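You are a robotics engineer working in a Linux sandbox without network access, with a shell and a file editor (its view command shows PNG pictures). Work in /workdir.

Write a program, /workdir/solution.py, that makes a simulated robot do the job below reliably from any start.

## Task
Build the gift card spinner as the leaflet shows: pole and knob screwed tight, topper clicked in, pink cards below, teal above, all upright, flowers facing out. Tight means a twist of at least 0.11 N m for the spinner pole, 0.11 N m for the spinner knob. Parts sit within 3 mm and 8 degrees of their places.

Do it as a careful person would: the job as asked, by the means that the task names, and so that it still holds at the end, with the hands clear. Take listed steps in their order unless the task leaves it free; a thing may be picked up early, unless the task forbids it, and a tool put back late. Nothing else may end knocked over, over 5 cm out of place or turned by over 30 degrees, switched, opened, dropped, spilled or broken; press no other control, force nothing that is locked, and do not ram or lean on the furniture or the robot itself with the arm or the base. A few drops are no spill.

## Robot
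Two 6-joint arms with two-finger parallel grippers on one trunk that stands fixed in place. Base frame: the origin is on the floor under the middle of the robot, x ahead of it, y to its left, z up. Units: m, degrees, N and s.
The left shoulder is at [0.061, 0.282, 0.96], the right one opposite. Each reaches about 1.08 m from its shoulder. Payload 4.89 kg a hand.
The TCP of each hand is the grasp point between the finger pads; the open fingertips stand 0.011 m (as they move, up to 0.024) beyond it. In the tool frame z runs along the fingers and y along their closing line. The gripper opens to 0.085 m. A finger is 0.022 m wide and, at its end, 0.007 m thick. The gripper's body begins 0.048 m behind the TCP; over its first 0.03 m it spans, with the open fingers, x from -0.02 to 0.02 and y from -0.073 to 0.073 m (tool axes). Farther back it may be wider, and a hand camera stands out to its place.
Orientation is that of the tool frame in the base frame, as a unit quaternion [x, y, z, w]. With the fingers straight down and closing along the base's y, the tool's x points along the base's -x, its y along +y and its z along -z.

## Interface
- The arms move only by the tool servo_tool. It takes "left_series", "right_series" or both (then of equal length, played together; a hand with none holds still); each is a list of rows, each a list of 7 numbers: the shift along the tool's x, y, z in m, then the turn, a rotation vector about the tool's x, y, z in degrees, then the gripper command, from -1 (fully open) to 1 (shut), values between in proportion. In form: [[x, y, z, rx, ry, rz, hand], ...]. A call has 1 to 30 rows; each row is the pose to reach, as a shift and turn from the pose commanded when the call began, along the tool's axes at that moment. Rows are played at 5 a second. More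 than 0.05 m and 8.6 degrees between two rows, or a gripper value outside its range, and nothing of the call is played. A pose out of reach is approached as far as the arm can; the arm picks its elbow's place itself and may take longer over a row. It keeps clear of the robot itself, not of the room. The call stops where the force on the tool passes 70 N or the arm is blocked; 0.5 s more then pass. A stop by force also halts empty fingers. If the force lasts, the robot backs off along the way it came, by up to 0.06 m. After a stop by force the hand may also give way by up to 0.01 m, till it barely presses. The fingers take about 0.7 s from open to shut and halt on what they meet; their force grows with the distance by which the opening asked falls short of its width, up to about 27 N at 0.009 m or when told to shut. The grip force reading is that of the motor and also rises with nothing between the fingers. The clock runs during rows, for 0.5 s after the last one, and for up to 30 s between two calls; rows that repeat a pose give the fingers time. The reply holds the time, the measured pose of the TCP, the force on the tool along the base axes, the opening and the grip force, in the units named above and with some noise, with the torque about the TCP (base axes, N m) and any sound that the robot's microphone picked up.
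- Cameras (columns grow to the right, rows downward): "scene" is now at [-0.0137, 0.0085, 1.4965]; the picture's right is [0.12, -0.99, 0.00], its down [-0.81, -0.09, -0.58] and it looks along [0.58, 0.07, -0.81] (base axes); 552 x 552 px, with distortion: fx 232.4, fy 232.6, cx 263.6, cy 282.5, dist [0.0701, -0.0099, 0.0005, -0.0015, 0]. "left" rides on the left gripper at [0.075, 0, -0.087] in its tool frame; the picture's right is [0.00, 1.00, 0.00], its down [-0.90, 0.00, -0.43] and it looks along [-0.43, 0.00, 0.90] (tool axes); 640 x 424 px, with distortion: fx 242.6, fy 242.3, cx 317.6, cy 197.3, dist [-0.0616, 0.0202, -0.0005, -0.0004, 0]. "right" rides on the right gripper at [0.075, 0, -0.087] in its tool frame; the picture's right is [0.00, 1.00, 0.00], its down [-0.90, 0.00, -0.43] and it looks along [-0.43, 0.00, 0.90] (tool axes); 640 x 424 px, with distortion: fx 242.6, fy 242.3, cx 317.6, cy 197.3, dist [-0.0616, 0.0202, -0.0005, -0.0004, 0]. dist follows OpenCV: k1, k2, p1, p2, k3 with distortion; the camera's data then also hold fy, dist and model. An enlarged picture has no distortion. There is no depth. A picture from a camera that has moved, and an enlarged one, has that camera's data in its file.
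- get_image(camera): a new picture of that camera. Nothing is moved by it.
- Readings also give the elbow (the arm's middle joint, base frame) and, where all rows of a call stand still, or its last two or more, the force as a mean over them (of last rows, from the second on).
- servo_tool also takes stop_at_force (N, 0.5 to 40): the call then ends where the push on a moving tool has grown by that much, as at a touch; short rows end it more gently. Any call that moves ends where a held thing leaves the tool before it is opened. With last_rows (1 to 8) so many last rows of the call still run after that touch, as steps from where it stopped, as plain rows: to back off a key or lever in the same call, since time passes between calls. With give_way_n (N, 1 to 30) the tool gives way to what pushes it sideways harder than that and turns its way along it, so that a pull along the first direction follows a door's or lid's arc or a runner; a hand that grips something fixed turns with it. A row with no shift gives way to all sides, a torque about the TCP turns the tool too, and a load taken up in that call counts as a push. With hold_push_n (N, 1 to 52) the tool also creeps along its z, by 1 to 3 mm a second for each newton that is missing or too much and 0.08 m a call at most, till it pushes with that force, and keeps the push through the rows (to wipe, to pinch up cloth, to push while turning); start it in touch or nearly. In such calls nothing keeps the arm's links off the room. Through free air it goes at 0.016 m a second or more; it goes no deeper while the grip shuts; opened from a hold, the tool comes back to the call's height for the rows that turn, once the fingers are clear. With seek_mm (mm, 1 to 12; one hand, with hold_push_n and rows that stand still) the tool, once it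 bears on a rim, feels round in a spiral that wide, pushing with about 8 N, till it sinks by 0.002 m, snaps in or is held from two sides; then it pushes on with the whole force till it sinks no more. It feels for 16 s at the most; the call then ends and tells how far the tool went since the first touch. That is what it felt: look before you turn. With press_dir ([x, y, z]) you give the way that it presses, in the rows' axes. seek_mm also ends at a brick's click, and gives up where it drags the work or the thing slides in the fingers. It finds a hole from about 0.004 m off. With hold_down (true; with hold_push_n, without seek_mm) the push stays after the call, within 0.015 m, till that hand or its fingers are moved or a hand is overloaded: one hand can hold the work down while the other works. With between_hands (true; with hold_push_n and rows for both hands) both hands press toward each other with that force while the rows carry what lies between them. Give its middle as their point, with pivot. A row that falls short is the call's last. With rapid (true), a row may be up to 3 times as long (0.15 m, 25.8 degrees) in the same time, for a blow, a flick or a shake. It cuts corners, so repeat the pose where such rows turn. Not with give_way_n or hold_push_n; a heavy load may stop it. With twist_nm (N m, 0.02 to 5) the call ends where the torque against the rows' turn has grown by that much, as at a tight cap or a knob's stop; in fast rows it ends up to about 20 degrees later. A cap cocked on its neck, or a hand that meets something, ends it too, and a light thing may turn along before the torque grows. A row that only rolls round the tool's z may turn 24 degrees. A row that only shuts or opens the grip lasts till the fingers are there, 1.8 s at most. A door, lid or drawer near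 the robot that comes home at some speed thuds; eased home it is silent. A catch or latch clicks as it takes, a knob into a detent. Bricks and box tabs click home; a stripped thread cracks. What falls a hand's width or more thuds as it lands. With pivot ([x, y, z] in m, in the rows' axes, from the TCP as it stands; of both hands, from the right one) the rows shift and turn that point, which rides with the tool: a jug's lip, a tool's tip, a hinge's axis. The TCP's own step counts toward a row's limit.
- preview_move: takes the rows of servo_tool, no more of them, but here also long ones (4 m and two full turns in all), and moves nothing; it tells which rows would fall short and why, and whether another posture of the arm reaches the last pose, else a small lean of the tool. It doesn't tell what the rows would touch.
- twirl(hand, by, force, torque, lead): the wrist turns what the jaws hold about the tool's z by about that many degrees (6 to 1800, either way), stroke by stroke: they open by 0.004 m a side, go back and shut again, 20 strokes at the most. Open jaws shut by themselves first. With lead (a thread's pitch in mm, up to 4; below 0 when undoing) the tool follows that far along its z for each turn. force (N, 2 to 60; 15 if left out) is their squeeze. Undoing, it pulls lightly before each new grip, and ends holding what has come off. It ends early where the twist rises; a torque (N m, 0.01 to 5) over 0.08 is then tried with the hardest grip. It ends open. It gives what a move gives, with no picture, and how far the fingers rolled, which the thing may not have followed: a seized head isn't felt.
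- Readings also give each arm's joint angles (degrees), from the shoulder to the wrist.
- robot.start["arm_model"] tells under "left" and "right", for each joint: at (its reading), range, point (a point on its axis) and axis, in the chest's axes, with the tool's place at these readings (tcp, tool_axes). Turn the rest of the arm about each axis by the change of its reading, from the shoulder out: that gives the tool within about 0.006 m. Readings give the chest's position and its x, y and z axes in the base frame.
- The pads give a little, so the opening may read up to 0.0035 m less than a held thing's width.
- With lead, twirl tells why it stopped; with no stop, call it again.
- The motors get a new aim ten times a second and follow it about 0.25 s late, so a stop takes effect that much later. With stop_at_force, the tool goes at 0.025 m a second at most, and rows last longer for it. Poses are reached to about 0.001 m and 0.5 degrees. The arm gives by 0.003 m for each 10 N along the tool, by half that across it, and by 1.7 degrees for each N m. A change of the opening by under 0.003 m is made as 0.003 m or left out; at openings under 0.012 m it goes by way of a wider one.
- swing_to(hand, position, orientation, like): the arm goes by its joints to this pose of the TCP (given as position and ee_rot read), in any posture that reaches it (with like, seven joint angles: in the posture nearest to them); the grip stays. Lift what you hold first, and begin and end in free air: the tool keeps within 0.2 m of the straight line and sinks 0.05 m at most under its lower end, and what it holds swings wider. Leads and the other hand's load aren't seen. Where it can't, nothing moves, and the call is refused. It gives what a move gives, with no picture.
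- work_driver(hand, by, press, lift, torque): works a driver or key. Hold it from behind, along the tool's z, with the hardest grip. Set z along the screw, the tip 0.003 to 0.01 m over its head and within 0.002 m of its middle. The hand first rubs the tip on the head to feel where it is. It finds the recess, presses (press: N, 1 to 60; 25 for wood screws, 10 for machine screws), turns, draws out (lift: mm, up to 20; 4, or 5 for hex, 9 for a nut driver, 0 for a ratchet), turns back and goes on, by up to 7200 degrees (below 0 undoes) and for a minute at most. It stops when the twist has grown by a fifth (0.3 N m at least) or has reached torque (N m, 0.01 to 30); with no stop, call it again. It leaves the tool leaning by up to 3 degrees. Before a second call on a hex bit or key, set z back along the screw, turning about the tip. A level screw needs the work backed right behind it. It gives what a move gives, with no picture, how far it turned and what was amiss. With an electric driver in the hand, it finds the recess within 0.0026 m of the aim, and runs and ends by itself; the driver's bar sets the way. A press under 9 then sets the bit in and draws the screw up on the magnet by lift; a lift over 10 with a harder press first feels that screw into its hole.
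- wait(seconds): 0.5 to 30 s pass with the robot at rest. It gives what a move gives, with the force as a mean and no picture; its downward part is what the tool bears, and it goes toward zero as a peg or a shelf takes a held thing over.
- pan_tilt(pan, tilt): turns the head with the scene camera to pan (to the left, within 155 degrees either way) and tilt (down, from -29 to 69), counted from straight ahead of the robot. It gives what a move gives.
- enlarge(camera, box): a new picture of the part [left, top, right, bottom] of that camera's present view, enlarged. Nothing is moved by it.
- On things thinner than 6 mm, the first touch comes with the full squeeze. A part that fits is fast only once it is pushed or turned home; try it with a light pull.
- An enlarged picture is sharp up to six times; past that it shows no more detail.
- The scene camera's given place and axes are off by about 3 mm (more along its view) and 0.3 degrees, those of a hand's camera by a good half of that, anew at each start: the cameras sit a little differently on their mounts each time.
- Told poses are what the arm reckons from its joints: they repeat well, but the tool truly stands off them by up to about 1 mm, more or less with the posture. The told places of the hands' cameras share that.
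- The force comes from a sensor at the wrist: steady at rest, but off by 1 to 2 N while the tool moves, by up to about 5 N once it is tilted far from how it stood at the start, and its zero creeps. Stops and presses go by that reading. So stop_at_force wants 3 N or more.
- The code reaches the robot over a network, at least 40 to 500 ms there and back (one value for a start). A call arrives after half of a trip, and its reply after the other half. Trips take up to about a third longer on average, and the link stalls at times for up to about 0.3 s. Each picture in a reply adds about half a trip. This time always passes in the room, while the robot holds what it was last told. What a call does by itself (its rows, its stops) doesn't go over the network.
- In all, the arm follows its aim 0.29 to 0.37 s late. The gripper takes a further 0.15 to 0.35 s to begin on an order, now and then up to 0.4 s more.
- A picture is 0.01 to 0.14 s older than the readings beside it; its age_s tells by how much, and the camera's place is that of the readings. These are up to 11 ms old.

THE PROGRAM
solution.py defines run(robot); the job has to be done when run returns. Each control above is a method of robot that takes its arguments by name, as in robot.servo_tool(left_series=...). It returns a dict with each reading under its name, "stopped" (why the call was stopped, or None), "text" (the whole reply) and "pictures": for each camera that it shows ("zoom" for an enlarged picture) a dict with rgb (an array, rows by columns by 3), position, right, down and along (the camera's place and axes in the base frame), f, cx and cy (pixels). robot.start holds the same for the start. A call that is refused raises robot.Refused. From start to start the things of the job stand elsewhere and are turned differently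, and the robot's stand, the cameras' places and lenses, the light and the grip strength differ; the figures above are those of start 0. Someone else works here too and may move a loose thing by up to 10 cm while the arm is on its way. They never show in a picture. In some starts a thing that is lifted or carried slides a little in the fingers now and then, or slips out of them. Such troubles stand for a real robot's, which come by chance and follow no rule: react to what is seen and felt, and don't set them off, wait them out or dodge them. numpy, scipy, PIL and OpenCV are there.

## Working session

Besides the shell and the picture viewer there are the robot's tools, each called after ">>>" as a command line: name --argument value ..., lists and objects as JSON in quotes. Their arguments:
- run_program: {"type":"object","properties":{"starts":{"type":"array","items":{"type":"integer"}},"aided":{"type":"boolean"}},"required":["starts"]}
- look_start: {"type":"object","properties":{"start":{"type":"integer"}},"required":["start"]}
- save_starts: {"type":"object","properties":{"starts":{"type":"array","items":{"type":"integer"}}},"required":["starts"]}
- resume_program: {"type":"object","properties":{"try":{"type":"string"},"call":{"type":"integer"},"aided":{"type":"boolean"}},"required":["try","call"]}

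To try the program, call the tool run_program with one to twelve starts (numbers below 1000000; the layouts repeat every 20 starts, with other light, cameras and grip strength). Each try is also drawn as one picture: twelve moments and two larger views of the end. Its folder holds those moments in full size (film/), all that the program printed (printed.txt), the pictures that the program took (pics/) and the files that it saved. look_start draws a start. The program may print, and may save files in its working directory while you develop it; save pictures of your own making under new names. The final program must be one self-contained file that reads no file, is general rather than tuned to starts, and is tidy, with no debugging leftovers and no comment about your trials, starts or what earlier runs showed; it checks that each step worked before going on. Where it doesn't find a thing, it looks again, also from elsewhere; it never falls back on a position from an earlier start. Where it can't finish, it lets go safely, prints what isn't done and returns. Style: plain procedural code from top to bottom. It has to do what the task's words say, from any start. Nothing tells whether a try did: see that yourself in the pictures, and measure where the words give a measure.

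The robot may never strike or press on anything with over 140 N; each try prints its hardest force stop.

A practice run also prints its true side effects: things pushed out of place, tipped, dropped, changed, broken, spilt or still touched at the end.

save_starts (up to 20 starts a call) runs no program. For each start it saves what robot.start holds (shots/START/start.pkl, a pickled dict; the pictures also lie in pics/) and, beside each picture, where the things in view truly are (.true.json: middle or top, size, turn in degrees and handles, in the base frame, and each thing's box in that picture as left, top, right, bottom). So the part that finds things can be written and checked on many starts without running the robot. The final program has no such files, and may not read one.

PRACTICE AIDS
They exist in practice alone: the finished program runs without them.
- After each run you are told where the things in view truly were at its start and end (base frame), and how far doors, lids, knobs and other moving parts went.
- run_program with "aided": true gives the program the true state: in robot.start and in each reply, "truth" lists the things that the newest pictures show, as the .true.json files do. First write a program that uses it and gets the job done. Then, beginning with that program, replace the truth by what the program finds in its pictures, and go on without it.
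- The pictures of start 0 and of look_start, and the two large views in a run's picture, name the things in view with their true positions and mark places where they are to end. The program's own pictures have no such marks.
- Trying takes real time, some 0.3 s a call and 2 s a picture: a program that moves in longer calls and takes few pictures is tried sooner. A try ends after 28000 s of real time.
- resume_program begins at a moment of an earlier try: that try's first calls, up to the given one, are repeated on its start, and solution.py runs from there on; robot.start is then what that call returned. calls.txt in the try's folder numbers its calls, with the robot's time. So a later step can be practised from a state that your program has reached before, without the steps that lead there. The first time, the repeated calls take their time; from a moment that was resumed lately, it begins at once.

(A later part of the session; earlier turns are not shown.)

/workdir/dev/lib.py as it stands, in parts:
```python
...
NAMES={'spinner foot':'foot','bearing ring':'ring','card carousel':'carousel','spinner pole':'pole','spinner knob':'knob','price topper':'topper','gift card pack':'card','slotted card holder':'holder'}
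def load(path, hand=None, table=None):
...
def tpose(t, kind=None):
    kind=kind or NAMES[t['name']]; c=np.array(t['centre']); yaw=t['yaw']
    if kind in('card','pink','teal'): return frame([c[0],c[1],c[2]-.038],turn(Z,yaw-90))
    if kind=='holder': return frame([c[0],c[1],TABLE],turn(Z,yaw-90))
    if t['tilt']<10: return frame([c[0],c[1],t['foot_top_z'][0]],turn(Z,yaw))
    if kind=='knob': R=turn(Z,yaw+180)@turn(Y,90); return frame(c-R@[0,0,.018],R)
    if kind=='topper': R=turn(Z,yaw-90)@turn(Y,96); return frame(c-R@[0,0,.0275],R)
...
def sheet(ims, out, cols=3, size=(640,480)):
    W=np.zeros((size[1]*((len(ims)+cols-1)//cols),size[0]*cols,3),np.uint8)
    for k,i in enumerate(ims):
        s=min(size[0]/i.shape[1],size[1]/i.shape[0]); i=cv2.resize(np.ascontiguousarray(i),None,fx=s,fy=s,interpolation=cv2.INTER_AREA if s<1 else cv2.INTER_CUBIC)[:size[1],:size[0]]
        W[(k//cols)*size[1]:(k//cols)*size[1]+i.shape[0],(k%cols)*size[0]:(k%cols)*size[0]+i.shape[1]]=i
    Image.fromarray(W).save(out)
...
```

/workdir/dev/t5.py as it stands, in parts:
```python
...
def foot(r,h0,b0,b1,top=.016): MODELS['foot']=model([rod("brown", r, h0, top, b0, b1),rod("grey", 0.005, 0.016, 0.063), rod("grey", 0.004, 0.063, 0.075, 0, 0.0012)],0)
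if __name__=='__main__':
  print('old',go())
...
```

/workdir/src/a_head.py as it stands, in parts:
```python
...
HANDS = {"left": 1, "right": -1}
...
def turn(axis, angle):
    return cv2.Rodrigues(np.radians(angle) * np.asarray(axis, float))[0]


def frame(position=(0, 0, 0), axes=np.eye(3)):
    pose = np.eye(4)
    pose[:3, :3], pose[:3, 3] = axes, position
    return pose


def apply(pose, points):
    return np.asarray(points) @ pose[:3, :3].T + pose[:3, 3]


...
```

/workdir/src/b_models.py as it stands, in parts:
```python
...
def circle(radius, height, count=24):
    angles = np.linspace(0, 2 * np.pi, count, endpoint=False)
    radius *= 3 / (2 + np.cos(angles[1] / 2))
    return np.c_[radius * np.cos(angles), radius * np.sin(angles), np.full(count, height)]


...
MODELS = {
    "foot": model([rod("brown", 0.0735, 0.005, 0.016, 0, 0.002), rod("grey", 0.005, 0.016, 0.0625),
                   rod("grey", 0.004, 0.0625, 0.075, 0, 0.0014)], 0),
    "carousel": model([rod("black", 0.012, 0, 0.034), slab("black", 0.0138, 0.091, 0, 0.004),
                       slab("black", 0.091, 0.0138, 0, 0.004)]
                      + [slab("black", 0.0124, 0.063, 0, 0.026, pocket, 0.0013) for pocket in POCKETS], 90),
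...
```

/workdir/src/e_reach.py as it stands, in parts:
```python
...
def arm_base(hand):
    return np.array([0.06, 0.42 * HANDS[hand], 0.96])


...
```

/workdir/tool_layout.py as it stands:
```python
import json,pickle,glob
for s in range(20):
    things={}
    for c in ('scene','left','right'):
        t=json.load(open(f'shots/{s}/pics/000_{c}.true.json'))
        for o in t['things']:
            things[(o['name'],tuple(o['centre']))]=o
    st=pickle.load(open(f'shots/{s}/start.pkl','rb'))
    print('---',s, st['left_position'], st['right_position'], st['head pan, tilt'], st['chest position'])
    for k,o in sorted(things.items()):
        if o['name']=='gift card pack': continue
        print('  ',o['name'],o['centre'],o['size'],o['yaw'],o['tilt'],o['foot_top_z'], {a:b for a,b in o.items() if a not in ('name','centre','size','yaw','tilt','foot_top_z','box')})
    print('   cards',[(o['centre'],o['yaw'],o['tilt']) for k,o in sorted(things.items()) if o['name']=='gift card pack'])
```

```bash
cd /workdir; cat src/e_reach.py src/f_move.py src/g_survey.py dev/log.py dev/x2.py
```

```text
# ---------------------------------------------------------------- reach and clearance

MOST_STRETCH, MOST_ROLL = 0.811, 171


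def arm_base(hand):
    return np.array([0.06, 0.42 * HANDS[hand], 0.96])


def arm_shape(hand, tool):
    """For a pose of the tool: points along the forearm and wrist, the arm's stretch, and the wrist's roll."""
    side, wrist = HANDS[hand], tool[:3, 3] - 0.242 * tool[:3, 2]
    swing = np.degrees(np.arcsin(0.131 / max(apart(wrist, arm_base(hand)), 0.14)))
    across = turn(Z, heading(wrist - arm_base(hand)) + side * swing) @ Y
    link = np.cross(tool[:3, 2], across)
    link /= np.linalg.norm(link)
    shoulder, knuckle = arm_base(hand) - 0.131 * side * across, wrist - 0.1 * link
    stretch = np.linalg.norm(knuckle - shoulder)
    chord, share = (knuckle - shoulder) / stretch, (0.425 ** 2 - 0.392 ** 2 + stretch ** 2) / (2 * stretch)
    elbow = shoulder + share * chord + np.sqrt(max(0.425 ** 2 - share ** 2, 0)) * np.cross(chord, across)
    offset = 0.124 * side * across
    points = np.vstack([np.linspace(elbow, knuckle, 9) + offset, knuckle + offset / 2, knuckle, wrist])
    return points, stretch, np.degrees(np.arctan2(link @ tool[:3, 1], -link @ tool[:3, 0]))


def reaches(hand, tool, spare=0.0):
    _, stretch, roll = arm_shape(hand, tool)
    return 0.2 < stretch < MOST_STRETCH - spare and abs(roll) < MOST_ROLL - 600 * spare


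def within_reach(hand, tool, spare=0.005):
    """The pose, drawn toward the arm's base as far as it has to be."""
    tool = tool.copy()
    for _ in range(60):
        if arm_shape(hand, tool)[1] > MOST_STRETCH - spare:
            tool[:3, 3] -= turn(Z, heading(tool[:3, 3] - arm_base(hand))) @ (0.005 * X)
    return tool


def obstacles(but=()):
    return STATE["fixtures"] + [(MODELS[thing["kind"]], thing["pose"]) for thing in STATE["things"]
                                if not any(thing is other for other in but) and thing.get("hand") is None]


def clearance(hand, tool, opening, around, load=None):
    """The least gap between the obstacles and the arm, the hand and its load (a shape and its pose in the tool)."""
    arm = arm_shape(hand, tool)[0]
    bodies = [(hand_model(round(opening * 1000)), tool)] + ([(load[0], tool @ load[1])] if load else [])
    gaps = [arm[:, 2].min() - 0.058 - TABLE]
    for shape, pose in around:
        gaps += [gap(*body, shape, pose) for body in bodies]
        if np.linalg.norm(arm - apply(pose, shape["middle"]), axis=1).min() < shape["radius"] + 0.09:
            gaps.append(distances(shape, pose, arm).min() - 0.052)
    return min(gaps)


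def height_over_table(shape, pose):
    return apply(pose, shape["probes"])[:, 2].min() - TABLE


def between(hand, start, end, step=0.045, swing=8.0):
    """Poses from one to another that set out and arrive gently; the wrist turns the way that its range allows."""
    yaws = [tool_angles(pose)[0] for pose in (start, end)]
    roll = arm_shape(hand, start)[2] - arm_shape(hand, end)[2]
    yaw = roll + wrap(yaws[1] - yaws[0] - roll)
    rest = Rotation.from_matrix(start[:3, :3].T @ turn(Z, -yaw) @ end[:3, :3]).as_rotvec()
    way = end[:3, 3] - start[:3, 3]
    rows = max(np.linalg.norm(way) / step, (abs(yaw) + np.degrees(np.linalg.norm(rest))) / swing)
    count = int(1.3 * rows) + 1
    shares = np.arange(1, count + 1) / count
    shares -= 0.29 * np.sin(2 * np.pi * shares) / (2 * np.pi)
    return [frame(start[:3, 3] + share * way, turn(Z, share * yaw) @ start[:3, :3] @ cv2.Rodrigues(share * rest)[0])
            for share in shares]


def route(hand, start, goal, opening, around, load=None):
    """Poses that lead to the goal clear of everything, by as low a way as there is."""
    margin = min(0.025, *(0.7 * clearance(hand, pose, opening, around, load) - 0.001 for pose in (start, goal)))
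    top = max(start[2, 3], goal[2, 3])
    for height in [None, *np.arange(top, max(top, 1.2) + 0.01, 0.035)]:
        stops = [start, goal]
        if height:
            stops[1:1] = [within_reach(hand, frame([*pose[:2, 3], height], pose[:3, :3]), 0.002) for pose in stops]
        legs = [(a, b) for a, b in zip(stops, stops[1:]) if not np.allclose(a, b, atol=1e-4)]
        if all(arm_shape(hand, pose)[1] < MOST_STRETCH + 0.003 and clearance(hand, pose, opening, around, load) > margin
               and height_over_table(hand_model(round(opening * 1000)), pose) > 0.001
               for leg in legs for pose in between(hand, *leg, 0.02, 10)):
            return [pose for leg in legs for pose in between(hand, *leg)]
    raise Trouble(f"the {hand} hand finds no free way")


# ---------------------------------------------------------------- moving and looking

def call(control, **arguments):
    reply = getattr(STATE["robot"], control)(**arguments)
    if "left_position" in reply:
        STATE["reading"] = reply
    return reply


def tool_of(hand):
    reading = STATE["reading"]
    return frame(reading[hand + "_position"], Rotation.from_quat(reading[hand + "_ee_rot"]).as_matrix())


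def width_of(hand):
    return min(STATE["reading"][hand + "_grip_width"], WIDE)


def load_of(hand):
    """The shape of what the hand holds, and its pose in the tool frame."""
    for thing in STATE["things"]:
        if thing.get("hand") == hand:
            return MODELS[thing["kind"]], thing["held"]
    return None


def play(hand, poses, **options):
    """Moves the tool through the poses. Gives the reason if the robot stopped on the way."""
    start, command = tool_of(hand), 1 - 2 * STATE[hand]["opening"] / WIDE
    while poses:
        count = 30 if len(poses) <= 23 else 20
        steps = [inverse(start) @ pose for pose in poses[:count]]
        rows = [[*step[:3, 3], *Rotation.from_matrix(step[:3, :3]).as_rotvec(degrees=True), command] for step in steps]
        stopped = call("servo_tool", **{hand + "_series": np.array(rows).tolist()}, **options)["stopped"]
        if stopped:
            return stopped
        start, poses = poses[:count][-1], poses[count:]
    return None


def follow(hand, poses):
    """Moves through the poses and comes to rest at the last."""
    stopped = play(hand, poses + poses[-1:] * 2) if poses else None
    if stopped:
        raise Trouble(f"the {hand} hand was stopped: {stopped}")
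    if poses and np.linalg.norm(tool_of(hand)[:3, 3] - poses[-1][:3, 3]) > 0.012:
        raise Trouble(f"the {hand} hand fell short of its goal")


def glide(hand, goal, step=0.03):
    follow(hand, between(hand, tool_of(hand), goal, step))


def settle(hand, goal):
    for _ in range(3):
        error = inverse(goal) @ tool_of(hand)
        if np.linalg.norm(error[:3, 3]) < 0.0003 and np.abs(error[:3, :3] - np.eye(3)).max() < 0.005:
            return
        glide(hand, goal, 0.015)


def travel(hand, goal):
    other = "left" if hand == "right" else "right"
    if apart(tool_of(other)[:3, 3], parking(other)[:3, 3]) > 0.02 and not np.allclose(goal, parking(hand)):
        travel(other, parking(other))
    follow(hand, route(hand, tool_of(hand), goal, width_of(hand), obstacles(), load_of(hand)))


def parking(hand):
    return tool_pose([0.42, 0.5 * HANDS[hand], 1.08])


def set_opening(hand, opening):
    STATE[hand]["opening"] = min(opening, WIDE)
    play(hand, [tool_of(hand)])


def raised(pose, height):
    return frame(height * Z) @ pose


def camera_of(picture):
    axes = np.transpose([picture["right"], picture["down"], picture["along"]])
    return frame(picture["position"], Rotation.from_matrix(axes).as_matrix())


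def look(hand, points=None):
    """An enlarged picture that takes in the points, or all that is seen before the fingers."""
    state, box = STATE[hand], [106, 0, 534, 284]
    if points is not None:
        pixels = project({**state["lens"], "into": inverse(tool_of(hand) @ state["camera"])}, points)
        middle = np.clip((pixels.min(0) + pixels.max(0)) / 2, [54, 36], [586, 388])
        half = np.maximum(0.55 * np.ptp(pixels, axis=0) + 12, [54, 36])
        box = [int(value) for value in np.clip([*middle - half, *middle + half], 0, [640, 424] * 2)]
    picture = call("enlarge", camera=hand, box=box)["pictures"]["zoom"]
    view = make_view(picture, tool_of(hand), width_of(hand), state["table colour"])
    view["side"], state["table colour"] = hand, view["table_colour"]
    aim(view, view["told"] @ state["correction"])
    return view


def look_at(hand, kind, pose):
    return look(hand, apply(pose, MODELS[kind]["probes"]))


# ---------------------------------------------------------------- getting to know the table

def view_from(hand, x, y, pitch=0, yaw=0, height=1.08):
    travel(hand, within_reach(hand, tool_pose([x, y * HANDS[hand], height], yaw, pitch)))
    return look(hand)


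def survey():
    return [view_from(hand, *stand) for hand in HANDS for stand in ((0.58, 0.36, 5), (0.78, 0.3, 5), (0.66, 0.06, 0))]


def calibrate(hand, foot):
    """Finds how the hand's camera truly sits, from pictures of the foot with the wrist turned and raised."""
    ahead, views, places = heading(foot["pose"][:3, 3] - arm_base(hand)), [], []
    for yaw, height in ((-90, 1.03), (-90, 0.9), (0, 0.9), (90, 0.9), (90, 1.03)):
        tool = within_reach(hand, tool_pose([*foot["pose"][:2, 3], height], ahead + yaw), 0.02)
        while clearance(hand, tool, WIDE, obstacles()) < 0.015 and tool[0, 3] > 0.5:
            tool[0, 3] -= 0.01
        travel(hand, tool)
        views.append(look_at(hand, "foot", foot["pose"]))
        pose, mark = fit("foot", foot["pose"], views[-1:], [shift(axis, 0.009) for axis in (X, Y, Z)])
        if mark < 0.42:
            return False
        places.append(pose[:3, 3])
    correction, rest = mounting_error(views, places)
    if rest < 0.002:
        STATE[hand]["correction"] = STATE[hand]["correction"] @ correction
    return rest < 0.002


def get_bearings():
    for hand in HANDS:
        for attempt in range(4):
            views = [view_from(hand, 0.66 + 0.04 * attempt, 0.06 + 0.05 * attempt), view_from(hand, 0.76, 0.1, 10)]
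            STATE["fixtures"] = find_boards(views)
            feet = search("foot", views, [])
            if feet and feet[0]["mark"] > 0.3 and calibrate(hand, feet[0]):
                break
        else:
            raise Trouble("the foot is not to be found")


def begin(robot):
    STATE.update(robot=robot, reading=robot.start, things=[], fixtures=[])
    for hand in HANDS:
        picture = robot.start["pictures"][hand]
        STATE[hand] = {"opening": WIDE, "table colour": None, "correction": np.eye(4),
                       "lens": {"f": picture["f"], "centre": np.array([picture["cx"], picture["cy"]])},
                       "camera": inverse(tool_of(hand)) @ camera_of(picture)}



# ================= dev logging
import json as _json, time as _time, traceback as _tb
np.set_printoptions(precision=4, suppress=True, linewidth=200)
_LOG = {'n': 0, 'v': 0, 't0': _time.time()}
def log(*a):
    with open('log.txt', 'a') as f:
        print('[%d %.0fs]' % (_LOG['n'], STATE['reading'].get('time_s', 0) if STATE else 0), *a, file=f)
def brief(p): 
    y, pi = tool_angles(p); return '(%.4f %.4f %.4f y%.1f p%.1f)' % (*p[:3, 3], y, pi)
def tb(p): return '(%.4f %.4f %.4f x%.1f tilt%.1f/%.0f)' % (*p[:3, 3], heading(p[:3, 0]), np.degrees(np.arccos(np.clip(p[2, 2], -1, 1))), heading(p[:3, 2]))
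_call = call
def call(control, **kw):
    _LOG['n'] += 1
    r = _call(control, **kw)
    _LOG['last'] = r
    extra = [l for l in r['text'].split('\n') if not l.startswith(('left_', 'right_', 'chest', 'head', 'time_s')) and 'joints allow' not in l and l.strip()]
    if control != 'enlarge' and (r['stopped'] or extra): log('   reply', control, r['stopped'], [e[:160] for e in extra], {k: v for k, v in r.items() if 'sound' in k})
    return r
_look = look
def look(hand, points=None):
    v = _look(hand, points); r = _LOG['last']
    d = {k: np.array(x).tolist() for k, x in r['pictures']['zoom'].items() if k not in ('rgb', 'model')}
    d['read'] = {k: x for k, x in STATE['reading'].items() if k.startswith(('left_', 'right_', 'time'))}
    d.update(truth=r.get('truth'), side=hand, correction=STATE[hand]['correction'].tolist(), table=np.array(STATE[hand]['table colour']).tolist(), call=_LOG['n'])
    _LOG['v'] += 1; v['n'] = _LOG['n']
    _json.dump(d, open('v%03d.json' % _LOG['n'], 'w'))
    return v
_fit = fit
def fit(kind, pose, views, freedoms, others=(), **kw):
    q, m = _fit(kind, pose, views, freedoms, others, **kw)
    if not _LOG.get('quiet'):
        log('  fit', kind, [v.get('n') for v in views], tb(q), 'd', np.round((q - pose)[:3, 3] * 1000, 1), 'mark %.2f' % m)
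        with open('fits.jsonl', 'a') as f: print(_json.dumps(dict(kind=kind, views=[v.get('n') for v in views], start=pose.tolist(), pose=q.tolist(), mark=m, freedoms=np.array(freedoms).tolist())), file=f)
    return q, m
_search = search
def search(kind, views, *a, **kw):
    _LOG['quiet'] = True
    f = _search(kind, views, *a, **kw)
    _LOG['quiet'] = False
    log('  search', kind, [v.get('n') for v in views], [(np.round(middle_of(kind, x['pose']), 3).tolist(), round(x['mark'], 2)) for x in f[:COUNTS[kind] + 1]])
    return f
_me = mounting_error
def mounting_error(views, places):
    M, rest = _me(views, places)
    log('  mount', np.round(M[:3, 3] * 1000, 2), np.round(np.degrees(cv2.Rodrigues(M[:3, :3])[0].ravel()), 2), 'rest %.2f' % (rest * 1000))
    return M, rest
def run(robot):
    begin(robot)
    try:
        get_bearings()
        views = survey()
        STATE["fixtures"] = find_boards(views)
        for kind, n in COUNTS.items():
            STATE["things"] += search(kind, views, STATE["things"], n)[:n]
        done = set()
        for thing in STATE["things"]:
            kind = thing["kind"]
            if kind in done or kind in ("foot", "block", "teal"): continue
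            m = middle_of(kind, thing["pose"])
            hand = "left" if m[1] > 0 else "right"
            ahead = heading(m - arm_base(hand))
            tools = [tool_pose([*m[:2], 0.91 if kind == "pole" else 0.87 if kind == "pink" else 0.83], ahead + y) for y in (-90, 30, 90)]
            if not all(reaches(hand, t, 0.005) and clearance(hand, t, WIDE, obstacles()) > 0.008 for t in tools): continue
            done.add(kind)
            for t in tools:
                travel(hand, t)
                log('at', brief(tool_of(hand)), np.round((tool_of(hand) - t)[:3, 3] * 1000, 1))
                settle(hand, t)
                log('settled', np.round((tool_of(hand) - t)[:3, 3] * 1000, 1))
                fit(kind, thing["pose"], [look_at(hand, kind, thing["pose"])], on_table_freedoms(thing["stance"], 0.005, 6), occluders(STATE["things"], thing))
        for hand in HANDS: travel(hand, parking(hand))
    except Exception:
        log(_tb.format_exc()); print('failed')
```

```bash
cd /workdir; cat dev/lib.py dev/show.py dev/t4.py dev/xlib.py dev/xlib2.py; ls runs | tail -40; python tool_layout.py | head -40
```

```text
import glob, json, sys, time
from PIL import Image
for _f in sorted(glob.glob('/workdir/src/*.py')):
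    exec(compile(open(_f).read(), _f, 'exec'))
np.set_printoptions(precision=4, suppress=True, linewidth=160)
NAMES={'spinner foot':'foot','bearing ring':'ring','card carousel':'carousel','spinner pole':'pole','spinner knob':'knob','price topper':'topper','gift card pack':'card','slotted card holder':'holder'}
def load(path, hand=None, table=None):
    d=json.load(open(path+'.json')); d['rgb']=np.array(Image.open(path+'.png').convert('RGB'))
    if 'read' in d:
        r=d['read']
        hand=hand or min(HANDS,key=lambda h:np.linalg.norm(np.array(r[h+'_position'])-d['position']))
        tool=frame(r[hand+'_position'],Rotation.from_quat(r[hand+'_ee_rot']).as_matrix()); w=r[hand+'_grip_width']
    else: tool=frame([0,0,5]); w=.085
    v=make_view(d,tool,w,table); v['rgb']=d['rgb']; v['truth']=d.get('truth') or []; v['name']=path; v['side']=hand; v['w']=w
    return v
def tpose(t, kind=None):
    kind=kind or NAMES[t['name']]; c=np.array(t['centre']); yaw=t['yaw']
    if kind in('card','pink','teal'): return frame([c[0],c[1],c[2]-.038],turn(Z,yaw-90))
    if kind=='holder': return frame([c[0],c[1],TABLE],turn(Z,yaw-90))
    if t['tilt']<10: return frame([c[0],c[1],t['foot_top_z'][0]],turn(Z,yaw))
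    if kind=='knob': R=turn(Z,yaw+180)@turn(Y,90); return frame(c-R@[0,0,.018],R)
    if kind=='topper': R=turn(Z,yaw-90)@turn(Y,96); return frame(c-R@[0,0,.0275],R)
def draw(v, items, sc=2, crop=None, gain=1.0):
    im=np.clip(v['rgb'].astype(np.float32)*gain,0,255).astype(np.uint8)
    im=cv2.resize(im,None,fx=sc,fy=sc,interpolation=cv2.INTER_CUBIC); allp=[]
    for kind,pose in items:
        e=outline(kind,pose,v)
        if not len(e['points']): continue
        p=(project(v,e['points'])+.5)*sc-.5; allp.append(p)
        for q,r in zip(p,e['rim']): cv2.circle(im,(int(round(q[0])),int(round(q[1]))),1,(0,255,0) if r else (255,255,0),-1)
    if crop and allp:
        p=np.vstack(allp); lo=np.maximum(p.min(0)-crop,0).astype(int); hi=(p.max(0)+crop).astype(int); im=im[lo[1]:hi[1],lo[0]:hi[0]]
    return im[::-1,::-1]
def sheet(ims, out, cols=3, size=(640,480)):
    W=np.zeros((size[1]*((len(ims)+cols-1)//cols),size[0]*cols,3),np.uint8)
    for k,i in enumerate(ims):
        s=min(size[0]/i.shape[1],size[1]/i.shape[0]); i=cv2.resize(np.ascontiguousarray(i),None,fx=s,fy=s,interpolation=cv2.INTER_AREA if s<1 else cv2.INTER_CUBIC)[:size[1],:size[0]]
        W[(k//cols)*size[1]:(k//cols)*size[1]+i.shape[0],(k%cols)*size[0]:(k%cols)*size[0]+i.shape[1]]=i
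    Image.fromarray(W).save(out)
def view_of(run, n):
    d=json.load(open(f'{run}/v{n:03d}.json'))
    cand=sorted(glob.glob(f'{run}/pics/*_zoom.json')); vs=sorted(glob.glob(f'{run}/v*.json'))
    f=cand[vs.index(f'{run}/v{n:03d}.json')-len(vs)]
    d['rgb']=np.array(Image.open(f[:-4]+'png').convert('RGB')); r=d['read']; h=d['side']
    tool=frame(r[h+'_position'],Rotation.from_quat(r[h+'_ee_rot']).as_matrix())
    v=make_view(d,tool,min(r[h+'_grip_width'],.085),np.float32(d['table'])); aim(v,v['told']@np.array(d['correction']))
    v.update(rgb=d['rgb'],truth=d.get('truth') or [],side=h,n=n,w=r[h+'_grip_width']); return v
def fits_of(run):
    F=[json.loads(l) for l in open(run+'/fits.jsonl')]
    for f in F: f['pose']=np.array(f['pose']); f['start']=np.array(f['start'])
    return F
# show.py run n n n ... : the views with the fits made on them
exec(open('/workdir/dev/lib.py').read())
run=sys.argv[1] if '/' in sys.argv[1] else 'runs/'+sys.argv[1]
F=fits_of(run); ims=[]
for n in map(int,sys.argv[2:]):
    v=view_of(run,n); last={}
    for f in F:
        if n in f['views']: last[f['kind']]=f['pose']
    ims.append(draw(v,list(last.items()),2,None,1.3))
sheet(ims,'m.png',min(3,len(ims)),(640,424) if len(ims)>2 else (900,600))
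exec(open('/workdir/dev/lib.py').read())
runs=sorted(sum([glob.glob('runs/'+a) for a in sys.argv[1:]],[]))
for r in runs:
    t0=time.time(); views=[]
    if glob.glob(r+'/sv_*'):
        for h in HANDS:
            tc=load(f'{r}/sv_{h}2',h)['table_colour']
            views+=[load(f'{r}/sv_{h}{i}',h,tc) for i in range(3)]
    else:
        l=[l for l in open(r+'/log.txt') if 'search pole' in l]
        if not l: continue
        l=l[0]; views=[view_of(r,n) for n in eval(l[l.index('pole')+5:l.index(']',l.index('pole'))+1])]
    T={(t['name'],tuple(t['centre'])):t for v in views for t in v['truth']}.values()
    known=[]; line=r[5:]
    for kind,n in COUNTS.items():
        f=search(kind,views,known); known+=f[:n]
        tk=[t for t in T if NAMES.get(t['name'])==(kind if kind not in('pink','teal') else 'card')]
        def err(th):
            if not tk: return 0,0
            m=middle_of(kind,th['pose']); t=min(tk,key=lambda t:apart(t['centre'],m)); tp=tpose(t)
            ax=0 if th['stance'][0]==0 else 2
            return np.linalg.norm(middle_of(kind,tp)-m)*1000, abs(wrap(heading(th['pose'][:3,ax])-heading(tp[:3,ax]),th['stance'][2])) if th['stance'][2] else 0
        e=np.array([err(x) for x in f[:n]]).max(0) if f else (99,99)
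        bad='!!' if e[0]>8 or e[1]>8 or len(f)<n else ''
        line+=f" |{kind[:3]}{bad} {min([x['mark'] for x in f[:n]] or [0]):.2f}/{f[n]['mark'] if len(f)>n else 0:.2f} {e[0]:.0f},{e[1]:.0f}".replace('0.','.')
    print(line,'%.0fs'%(time.time()-t0),flush=True)
import numpy as np, cv2, json
from scipy.spatial.transform import Rotation as Rot
np.set_printoptions(precision=4, suppress=True, linewidth=160)
S = {}
DOWN = np.diag([-1.0, 1.0, -1.0])
def rz(a): return Rot.from_euler('z', a, degrees=True).as_matrix()
def ry(a): return Rot.from_euler('y', a, degrees=True).as_matrix()
def rx(a): return Rot.from_euler('x', a, degrees=True).as_matrix()
def tool(yaw=0, pitch=0):
    "pitch>0: fingers lean forward (away from camera side)"
    return rz(yaw) @ ry(-pitch) @ DOWN
def init(robot):
    S['robot'] = robot; S['r'] = robot.start; S['grip'] = {}; S['cmd']={}
    for h in ('left','right'):
        S['grip'][h] = -1.0
        S['cmd'][h] = pose(h)
def pose(h):
    r = S['r']
    return np.array(r[h+'_position']), Rot.from_quat(r[h+'_ee_rot']).as_matrix()
def gcmd(w): return float(np.clip(1-2*w/0.085,-1,1))
def call(name, **kw):
    r = getattr(S['robot'], name)(**kw)
    if 'left_position' in r: S['r'] = r
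    return r
def rows_to(h, way, step=0.045, astep=8.0):
    p0, R0 = S['cmd'][h]
    out=[]; pa,Ra=p0,R0
    for p,R in way:
        rv = Rot.from_matrix(Ra.T@R).as_rotvec()
        n = max(1,int(np.ceil(max(np.linalg.norm(p-pa)/step, np.degrees(np.linalg.norm(rv))/astep))))
        for i in range(1,n+1):
            out.append((pa+(p-pa)*i/n, Ra@Rot.from_rotvec(rv*i/n).as_matrix()))
        pa,Ra=p,R
    return out
def move(h, p=None, R=None, w=None, step=0.045, astep=8.0, hold=0, show=False, **kw):
    p0,R0=S['cmd'][h]
    p = p0 if p is None else np.array(p,float); R = R0 if R is None else R
    if w is not None: S['grip'][h]=gcmd(w)
    path = rows_to(h, [(p,R)], step, astep); path += [path[-1]]*hold
    while path:
        part, path = path[:20 if len(path)>20 and np.degrees(Rot.from_matrix(R0.T@R).magnitude())>165 else 30], path[20 if len(path)>20 and np.degrees(Rot.from_matrix(R0.T@R).magnitude())>165 else 30:]
        p0,R0=S['cmd'][h]
        rows=[[*(R0.T@(q-p0)), *Rot.from_matrix(R0.T@Q).as_rotvec(degrees=True), S['grip'][h]] for q,Q in part]
        r=call('servo_tool', **{h+'_series':[[float(x) for x in row] for row in rows]}, **kw)
        S['cmd'][h]=part[-1]
        if r['stopped'] or kw.get('hold_push_n') or kw.get('give_way_n'):
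            S['cmd'][h]=pose(h)
            if r['stopped']: print('STOP', r['stopped'])
            break
    if show: rep(h)
    return r
def rep(h, tag=''):
    r=S['r']; p,R=pose(h); pc,Rc=S['cmd'][h]
    extra=[l for l in r['text'].split('\n') if not l.startswith(('left_','right_','chest','head','time_s'))]
    print(f"{tag} t={r['time_s']} {h} p={p} err={np.round((p-pc)*1000,1)} a={np.round(Rot.from_matrix(R@Rc.T).as_rotvec(degrees=True),2)} F={r[h+'_contact_force']} M={r[h+'_moment']} w={r[h+'_grip_width']} g={r[h+'_gripper_force']}", extra if extra else '')
CAMP=np.array([0.075,0,-0.087]); CAMA=np.array([-0.4314,0,0.9022])
def look(h, target, dist, yaw=0, pitch=0, up=0.0):
    R=tool(yaw,pitch)
    a=R@ry(up)@CAMA
    p=np.array(target)-a*dist-R@CAMP
    move(h,p,R)
def project(pic, P):
    P=np.atleast_2d(P)-np.array(pic['position'])
    x,y,z=P@pic['right'],P@pic['down'],P@pic['along']
    x,y=x/z,y/z
    if 'dist' in pic:
        k1,k2,p1,p2,k3=pic['dist']; r2=x*x+y*y; k=1+k1*r2+k2*r2*r2+k3*r2**3
        x,y=x*k+2*p1*x*y+p2*(r2+2*x*x), y*k+p1*(r2+2*y*y)+2*p2*x*y
    return np.stack([pic['f']*x+pic['cx'], pic.get('fy',pic['f'])*y+pic['cy']],1)
def snap(h): return call('get_image',camera=h)['pictures'][h]
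def zoom(h, target, half):
    p,R=pose(h); c=p+R@CAMP
    pic=dict(position=c,right=R[:,1],along=R@CAMA,down=np.cross(R@CAMA,R[:,1]),f=242.5,cx=318,cy=200)
    u,v=project(pic,target)[0]; s=242.5*half/np.linalg.norm(np.array(target)-c)
    box=[int(u-1.5*s),int(v-s),int(u+1.5*s),int(v+s)]
    box=[max(0,box[0]),max(0,box[1]),min(640,box[2]),min(424,box[3])]
    return call('enlarge',camera=h,box=box)['pictures']['zoom']
def truth(name, r=None):
    return [t for t in (r or S['robot'].start)['truth'] if t['name']==name]
from PIL import Image
def sv(pic,name):
    Image.fromarray(pic['rgb']).save(name+'.png')
    d={k:(np.array(v).tolist() if k!='model' else v) for k,v in pic.items() if k!='rgb'}
    d['read']={k:v for k,v in S['r'].items() if k.startswith(('left_','right_','time'))}
    d['truth']=S['r'].get('truth')
    json.dump(d,open(name+'.json','w'))
def move(h, p=None, R=None, w=None, step=0.045, astep=8.0, hold=2, show=False, **kw):
    S['cmd'][h]=pose(h)
    p0,R0=S['cmd'][h]
    p = p0 if p is None else np.array(p,float); R = R0 if R is None else R
    if w is not None: S['grip'][h]=gcmd(w)
    path = rows_to(h, [(p,R)], step, astep); path += [path[-1]]*hold
    while path:
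        part, path = path[:30], path[30:]
        p0,R0=S['cmd'][h]
        rows=[[*(R0.T@(q-p0)), *Rot.from_matrix(R0.T@Q).as_rotvec(degrees=True), S['grip'][h]] for q,Q in part]
        r=call('servo_tool', **{h+'_series':[[float(x) for x in row] for row in rows]}, **kw)
        S['cmd'][h]=part[-1]
        if r['stopped']: print('STOP', r['stopped']); break
    if show: rep(h, show if isinstance(show,str) else '')
    return r
def rep(h, tag=''):
    r=S['r']; p,R=pose(h); pc,Rc=S['cmd'][h]
    extra=[l for l in r['text'].split('\n') if not l.startswith(('left_','right_','chest','head','time_s')) and 'joints allow' not in l]
    print(f"{tag} t={r['time_s']} p={p} e={np.round((p-pc)*1000,1)} a={np.round(Rot.from_matrix(R@Rc.T).as_rotvec(degrees=True),1)} F={r[h+'_contact_force']} M={r[h+'_moment']} w={r[h+'_grip_width']} g={r[h+'_gripper_force']}", extra if extra else '')
def grip(h,w,show=False,n=1):
    S['grip'][h]=gcmd(w)
    call('servo_tool',**{h+'_series':[[0,0,0,0,0,0,S['grip'][h]]]*n})
    if show: rep(h,show)
def up(h,z): 
    p,R=pose(h); move(h,[p[0],p[1],z])
def tip(w): return 0.011+np.sqrt(0.05715**2-(w/2-0.0049)**2)-0.0435
def near(name,p):
    T=[t for t in S['r'].get('truth',[]) if t['name']==name]
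    return min(T,key=lambda t:np.linalg.norm(np.array(t['centre'])[:len(p)]-p)) if T else None
def tr(h,*names):
    call('get_image',camera=h)
    for t in S['r']['truth']:
        if t['name'] in names: print('   truth',t['name'],t['centre'],t['yaw'],t['tilt'],t['foot_top_z'])
def inhand(h,name):
    sv(call('enlarge',camera=h,box=[200,140,440,340])['pictures']['zoom'],name)
002_start0
003_start0
004_start0
005_start19
006_start19
007_start19
008_start19
009_start0
009_start13
009_start8
010_start1
010_start10
010_start11
010_start12
010_start14
010_start16
010_start18
010_start3
010_start4
010_start5
010_start7
010_start9
011_start0
011_start1
011_start10
011_start11
011_start12
011_start13
011_start3
011_start4
--- 0 [0.5492, 0.2892, 1.0819] [0.5267, -0.1914, 1.0258] [6.7, 54.3] [-0.0001, 0.0001, 0.9599]
   bearing ring [0.597, 0.159, 0.746] [0.03, 0.03, 0.012] -2.0 0 [0.74, 0.752] {}
   card carousel [0.726, -0.115, 0.757] [0.118, 0.118, 0.034] 60.0 0 [0.74, 0.774] {}
   card carousel [0.733, 0.273, 0.757] [0.118, 0.118, 0.034] -75.0 0 [0.74, 0.774] {}
   price topper [0.974, -0.074, 0.746] [0.056, 0.014, 0.055] 99.0 96 [0.736, 0.756] {}
   slotted card holder [0.767, -0.313, 0.752] [0.08, 0.17, 0.024] -70.0 0 [0.74, 0.764] {}
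   spinner foot [0.876, 0.076, 0.777] [0.15, 0.15, 0.075] -104.0 0 [0.74, 0.815] {}
   spinner knob [0.714, 0.157, 0.754] [0.028, 0.028, 0.036] -74.0 90 [0.74, 0.768] {}
   spinner pole [0.844, -0.097, 0.803] [0.025, 0.025, 0.127] -129.0 0 [0.74, 0.867] {}
   cards [([0.652, 0.414, 0.786], -88.0, 0), ([0.698, 0.416, 0.786], -88.0, 0), ([0.702, -0.337, 0.786], -70.0, 0), ([0.744, 0.418, 0.786], -88.0, 0), ([0.745, -0.321, 0.786], -70.0, 0), ([0.789, -0.305, 0.786], -70.0, 0), ([0.79, 0.42, 0.786], -88.0, 0), ([0.832, -0.289, 0.786], -70.0, 0)]
--- 1 [0.6292, 0.407, 1.0721] [0.5548, -0.0791, 1.0289] [8.1, 45.7] [0.0, 0.0, 0.9598]
   bearing ring [0.551, 0.21, 0.746] [0.03, 0.03, 0.012] -149.0 0 [0.74, 0.752] {}
   card carousel [0.647, 0.079, 0.757] [0.118, 0.118, 0.034] -63.0 0 [0.74, 0.774] {}
   card carousel [0.684, 0.322, 0.757] [0.118, 0.118, 0.034] 71.0 0 [0.74, 0.774] {}
   price topper [0.594, -0.066, 0.746] [0.056, 0.014, 0.055] 69.0 96 [0.736, 0.756] {}
   slotted card holder [0.688, 0.49, 0.752] [0.08, 0.17, 0.024] -73.0 0 [0.74, 0.764] {}
   spinner foot [0.833, 0.112, 0.777] [0.15, 0.15, 0.075] -103.0 0 [0.74, 0.815] {}
   spinner knob [0.66, 0.199, 0.754] [0.028, 0.028, 0.036] -131.0 90 [0.74, 0.768] {}
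   spinner pole [0.775, -0.01, 0.803] [0.025, 0.025, 0.127] -64.0 0 [0.74, 0.867] {}
   cards [([0.621, 0.47, 0.786], -73.0, 0), ([0.666, 0.484, 0.786], -73.0, 0), ([0.71, 0.497, 0.786], -73.0, 0), ([0.732, -0.266, 0.786], -56.0, 0), ([0.754, 0.51, 0.786], -73.0, 0), ([0.771, -0.241, 0.786], -56.0, 0), ([0.809, -0.215, 0.786], -56.0, 0), ([0.847, -0.19, 0.786], -56.0, 0)]
--- 2 [0.6123, 0.352, 1.0915] [0.6444, -0.2421, 1.0953] [6.7, 48.4] [0.0001, 0.0001, 0.9599]
   bearing ring [0.872, 0.158, 0.746] [0.03, 0.03, 0.012] 128.0 0 [0.74, 0.752] {}
   card carousel [0.686, 0.221, 0.757] [0.118, 0.118, 0.034] -56.0 0 [0.74, 0.774] {}
   card carousel [0.725, -0.141, 0.757] [0.118, 0.118, 0.034] 179.0 0 [0.74, 0.774] {}
   price topper [0.922, -0.099, 0.746] [0.056, 0.014, 0.055] 74.0 96 [0.736, 0.756] {}
   slotted card holder [0.744, -0.285, 0.752] [0.08, 0.17, 0.024] -112.0 0 [0.74, 0.764] {}
   spinner foot [0.764, 0.031, 0.777] [0.15, 0.15, 0.075] -168.0 0 [0.74, 0.815] {}
   spinner knob [0.918, 0.098, 0.754] [0.028, 0.028, 0.036] -153.0 90 [0.74, 0.768] {}
   spinner pole [0.838, -0.089, 0.803] [0.025, 0.025, 0.127] -86.0 0 [0.74, 0.867] {}
   cards [([0.68, -0.26, 0.786], -112.0, 0), ([0.723, -0.277, 0.786], -112.0, 0), ([0.749, 0.365, 0.786], -57.0, 0), ([0.765, -0.294, 0.786], -112.0, 0), ([0.788, 0.39, 0.786], -57.0, 0), ([0.808, -0.311, 0.786], -112.0, 0), ([0.826, 0.415, 0.786], -57.0, 0), ([0.865, 0.44, 0.786], -57.0, 0)]
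--- 3 [0.6364, 0.3177, 1.0164] [0.6527, -0.2411, 1.0526] [-0.7, 34.6] [0.0001, -0.0, 0.9598]
   bearing ring [0.954, 0.201, 0.746] [0.03, 0.03, 0.012] -4.0 0 [0.74, 0.752] {}
   card carousel [0.669, -0.053, 0.757] [0.118, 0.118, 0.034] 146.0 0 [0.74, 0.774] {}
   card carousel [0.757, 0.14, 0.757] [0.118, 0.118, 0.034] 113.0 0 [0.74, 0.774] {}
   price topper [0.615, -0.312, 0.746] [0.056, 0.014, 0.055] 161.0 96 [0.736, 0.756] {}
   slotted card holder [0.793, 0.355, 0.752] [0.08, 0.17, 0.024] -80.0 0 [0.74, 0.764] {}
   spinner foot [0.873, -0.063, 0.777] [0.15, 0.15, 0.075] -3.0 0 [0.74, 0.815] {}
   spinner knob [0.612, 0.363, 0.754] [0.028, 0.028, 0.036] 25.0 90 [0.74, 0.768] {}
   spinner pole [0.766, -0.204, 0.803] [0.025, 0.025, 0.127] -97.0 0 [0.74, 0.867] {}
   cards [([0.711, -0.343, 0.786], -107.0, 0), ([0.725, 0.343, 0.786], -80.0, 0), ([0.755, -0.357, 0.786], -107.0, 0), ([0.771, 0.351, 0.786], -80.0, 0), ([0.799, -0.371, 0.786], -107.0, 0), ([0.816, 0.359, 0.786], -80.0, 0), ([0.843, -0.384, 0.786], -107.0, 0), ([0.861, 0.367, 0.786], -80.0, 0)]Traceback (most recent call last):
  File "/workdir/tool_layout.py", line 12, in <module>
    print('  ',o['name'],o['centre'],o['size'],o['yaw'],o['tilt'],o['foot_top_z'], {a:b for a,b in o.items() if a not in ('name','centre','size','yaw','tilt','foot_top_z','box')})
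    ~~~~~^^^^^^^^^^^^^^^^^^^^^^^^^^^^^^^^^^^^^^^^^^^^^^^^^^^^^^^^^^^^^^^^^^^^^^^^^^^^^^^^^^^^^^^^^^^^^^^^^^^^^^^^^^^^^^^^^^^^^^^^^^^^^^^^^^^^^^^^^^^^^^^^^^^^^^^^^^^^^^^^^^^^^^^^^^
BrokenPipeError: [Errno 32] Broken pipe
```

View /workdir/start0/pics/000_scene.png

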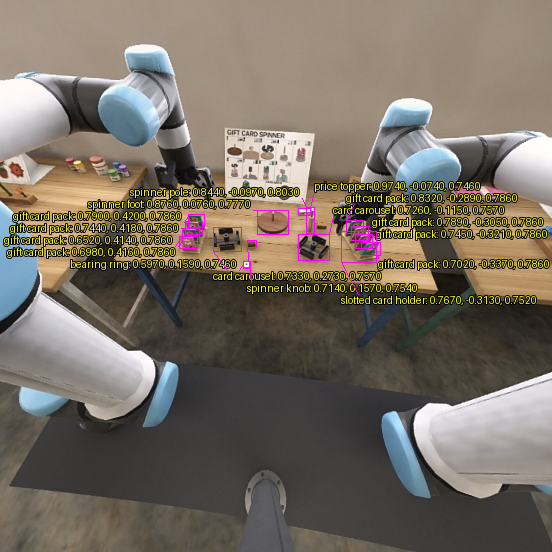

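```bash
cd /workdir; cat tool_layout.py; ls shots/0 shots/0/pics; cat > dev/layouts.py <<'E'
exec(open('/workdir/dev/lib.py').read())
def layout(s):
    T={}
    for f in glob.glob(f'/workdir/shots/{s}/pics/*.true.json'):
        d=json.load(open(f)); d=d if isinstance(d,list) else d.get('things') or d.get('objects')
        for t in d: T[(t['name'],tuple(t['centre']))]=t
    return list(T.values())
if __name__=='__main__' and len(sys.argv)>1:
    ims=[]
    for s in range(20):
        im=np.full((300,480,3),255,np.uint8)
        P=lambda p:(int(240-p[1]*400),int(300-(p[0]-.42)*400))
        for h in HANDS:
            for r,c in((.925,(255,200,200)),(.81,(200,200,255))): cv2.circle(im,P(arm_base(h)),int(r*400),c,1)
        for t in layout(s):
            k=NAMES.get(t['name'])
            if not k or k=='holder':
                c=np.array(t['centre']); sz=t['size']
                if k: q=apply(frame(c,turn(Z,t['yaw'])),[(a*sz[0]/2,b*sz[1]/2,0) for a,b in((1,1),(1,-1),(-1,-1),(-1,1))]); cv2.polylines(im,[np.int32([P(p) for p in q])],True,(150,150,150))
                continue
            k='pink' if k=='card' else k
            pose=tpose(t,k)
            col={'foot':(150,80,0),'carousel':(0,0,0),'pink':(255,0,150),'ring':(0,150,0),'pole':(0,0,255),'knob':(255,120,0),'topper':(255,0,0)}[k]
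            for pc in MODELS[k]['pieces']:
                q=cv2.convexHull(np.int32([P(p) for p in apply(pose,pc['corners'])])); cv2.polylines(im,[q],True,col)
        cv2.putText(im,str(s),(5,20),0,.7,(0,0,0),2); cv2.rectangle(im,(0,0),(479,299),(0,0,0))
        ims.append(im)
    sheet(ims,'m.png',4,(480,300))
E
python dev/layouts.py 1
```

```text
import json,pickle,glob
for s in range(20):
    things={}
    for c in ('scene','left','right'):
        t=json.load(open(f'shots/{s}/pics/000_{c}.true.json'))
        for o in t['things']:
            things[(o['name'],tuple(o['centre']))]=o
    st=pickle.load(open(f'shots/{s}/start.pkl','rb'))
    print('---',s, st['left_position'], st['right_position'], st['head pan, tilt'], st['chest position'])
    for k,o in sorted(things.items()):
        if o['name']=='gift card pack': continue
        print('  ',o['name'],o['centre'],o['size'],o['yaw'],o['tilt'],o['foot_top_z'], {a:b for a,b in o.items() if a not in ('name','centre','size','yaw','tilt','foot_top_z','box')})
    print('   cards',[(o['centre'],o['yaw'],o['tilt']) for k,o in sorted(things.items()) if o['name']=='gift card pack'])
shots/0:
pics
start.pkl

shots/0/pics:
000_left.json
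000_left.png
000_left.true.json
000_right.json
000_right.png
000_right.true.json
000_scene.json
000_scene.png
000_scene.true.json
```

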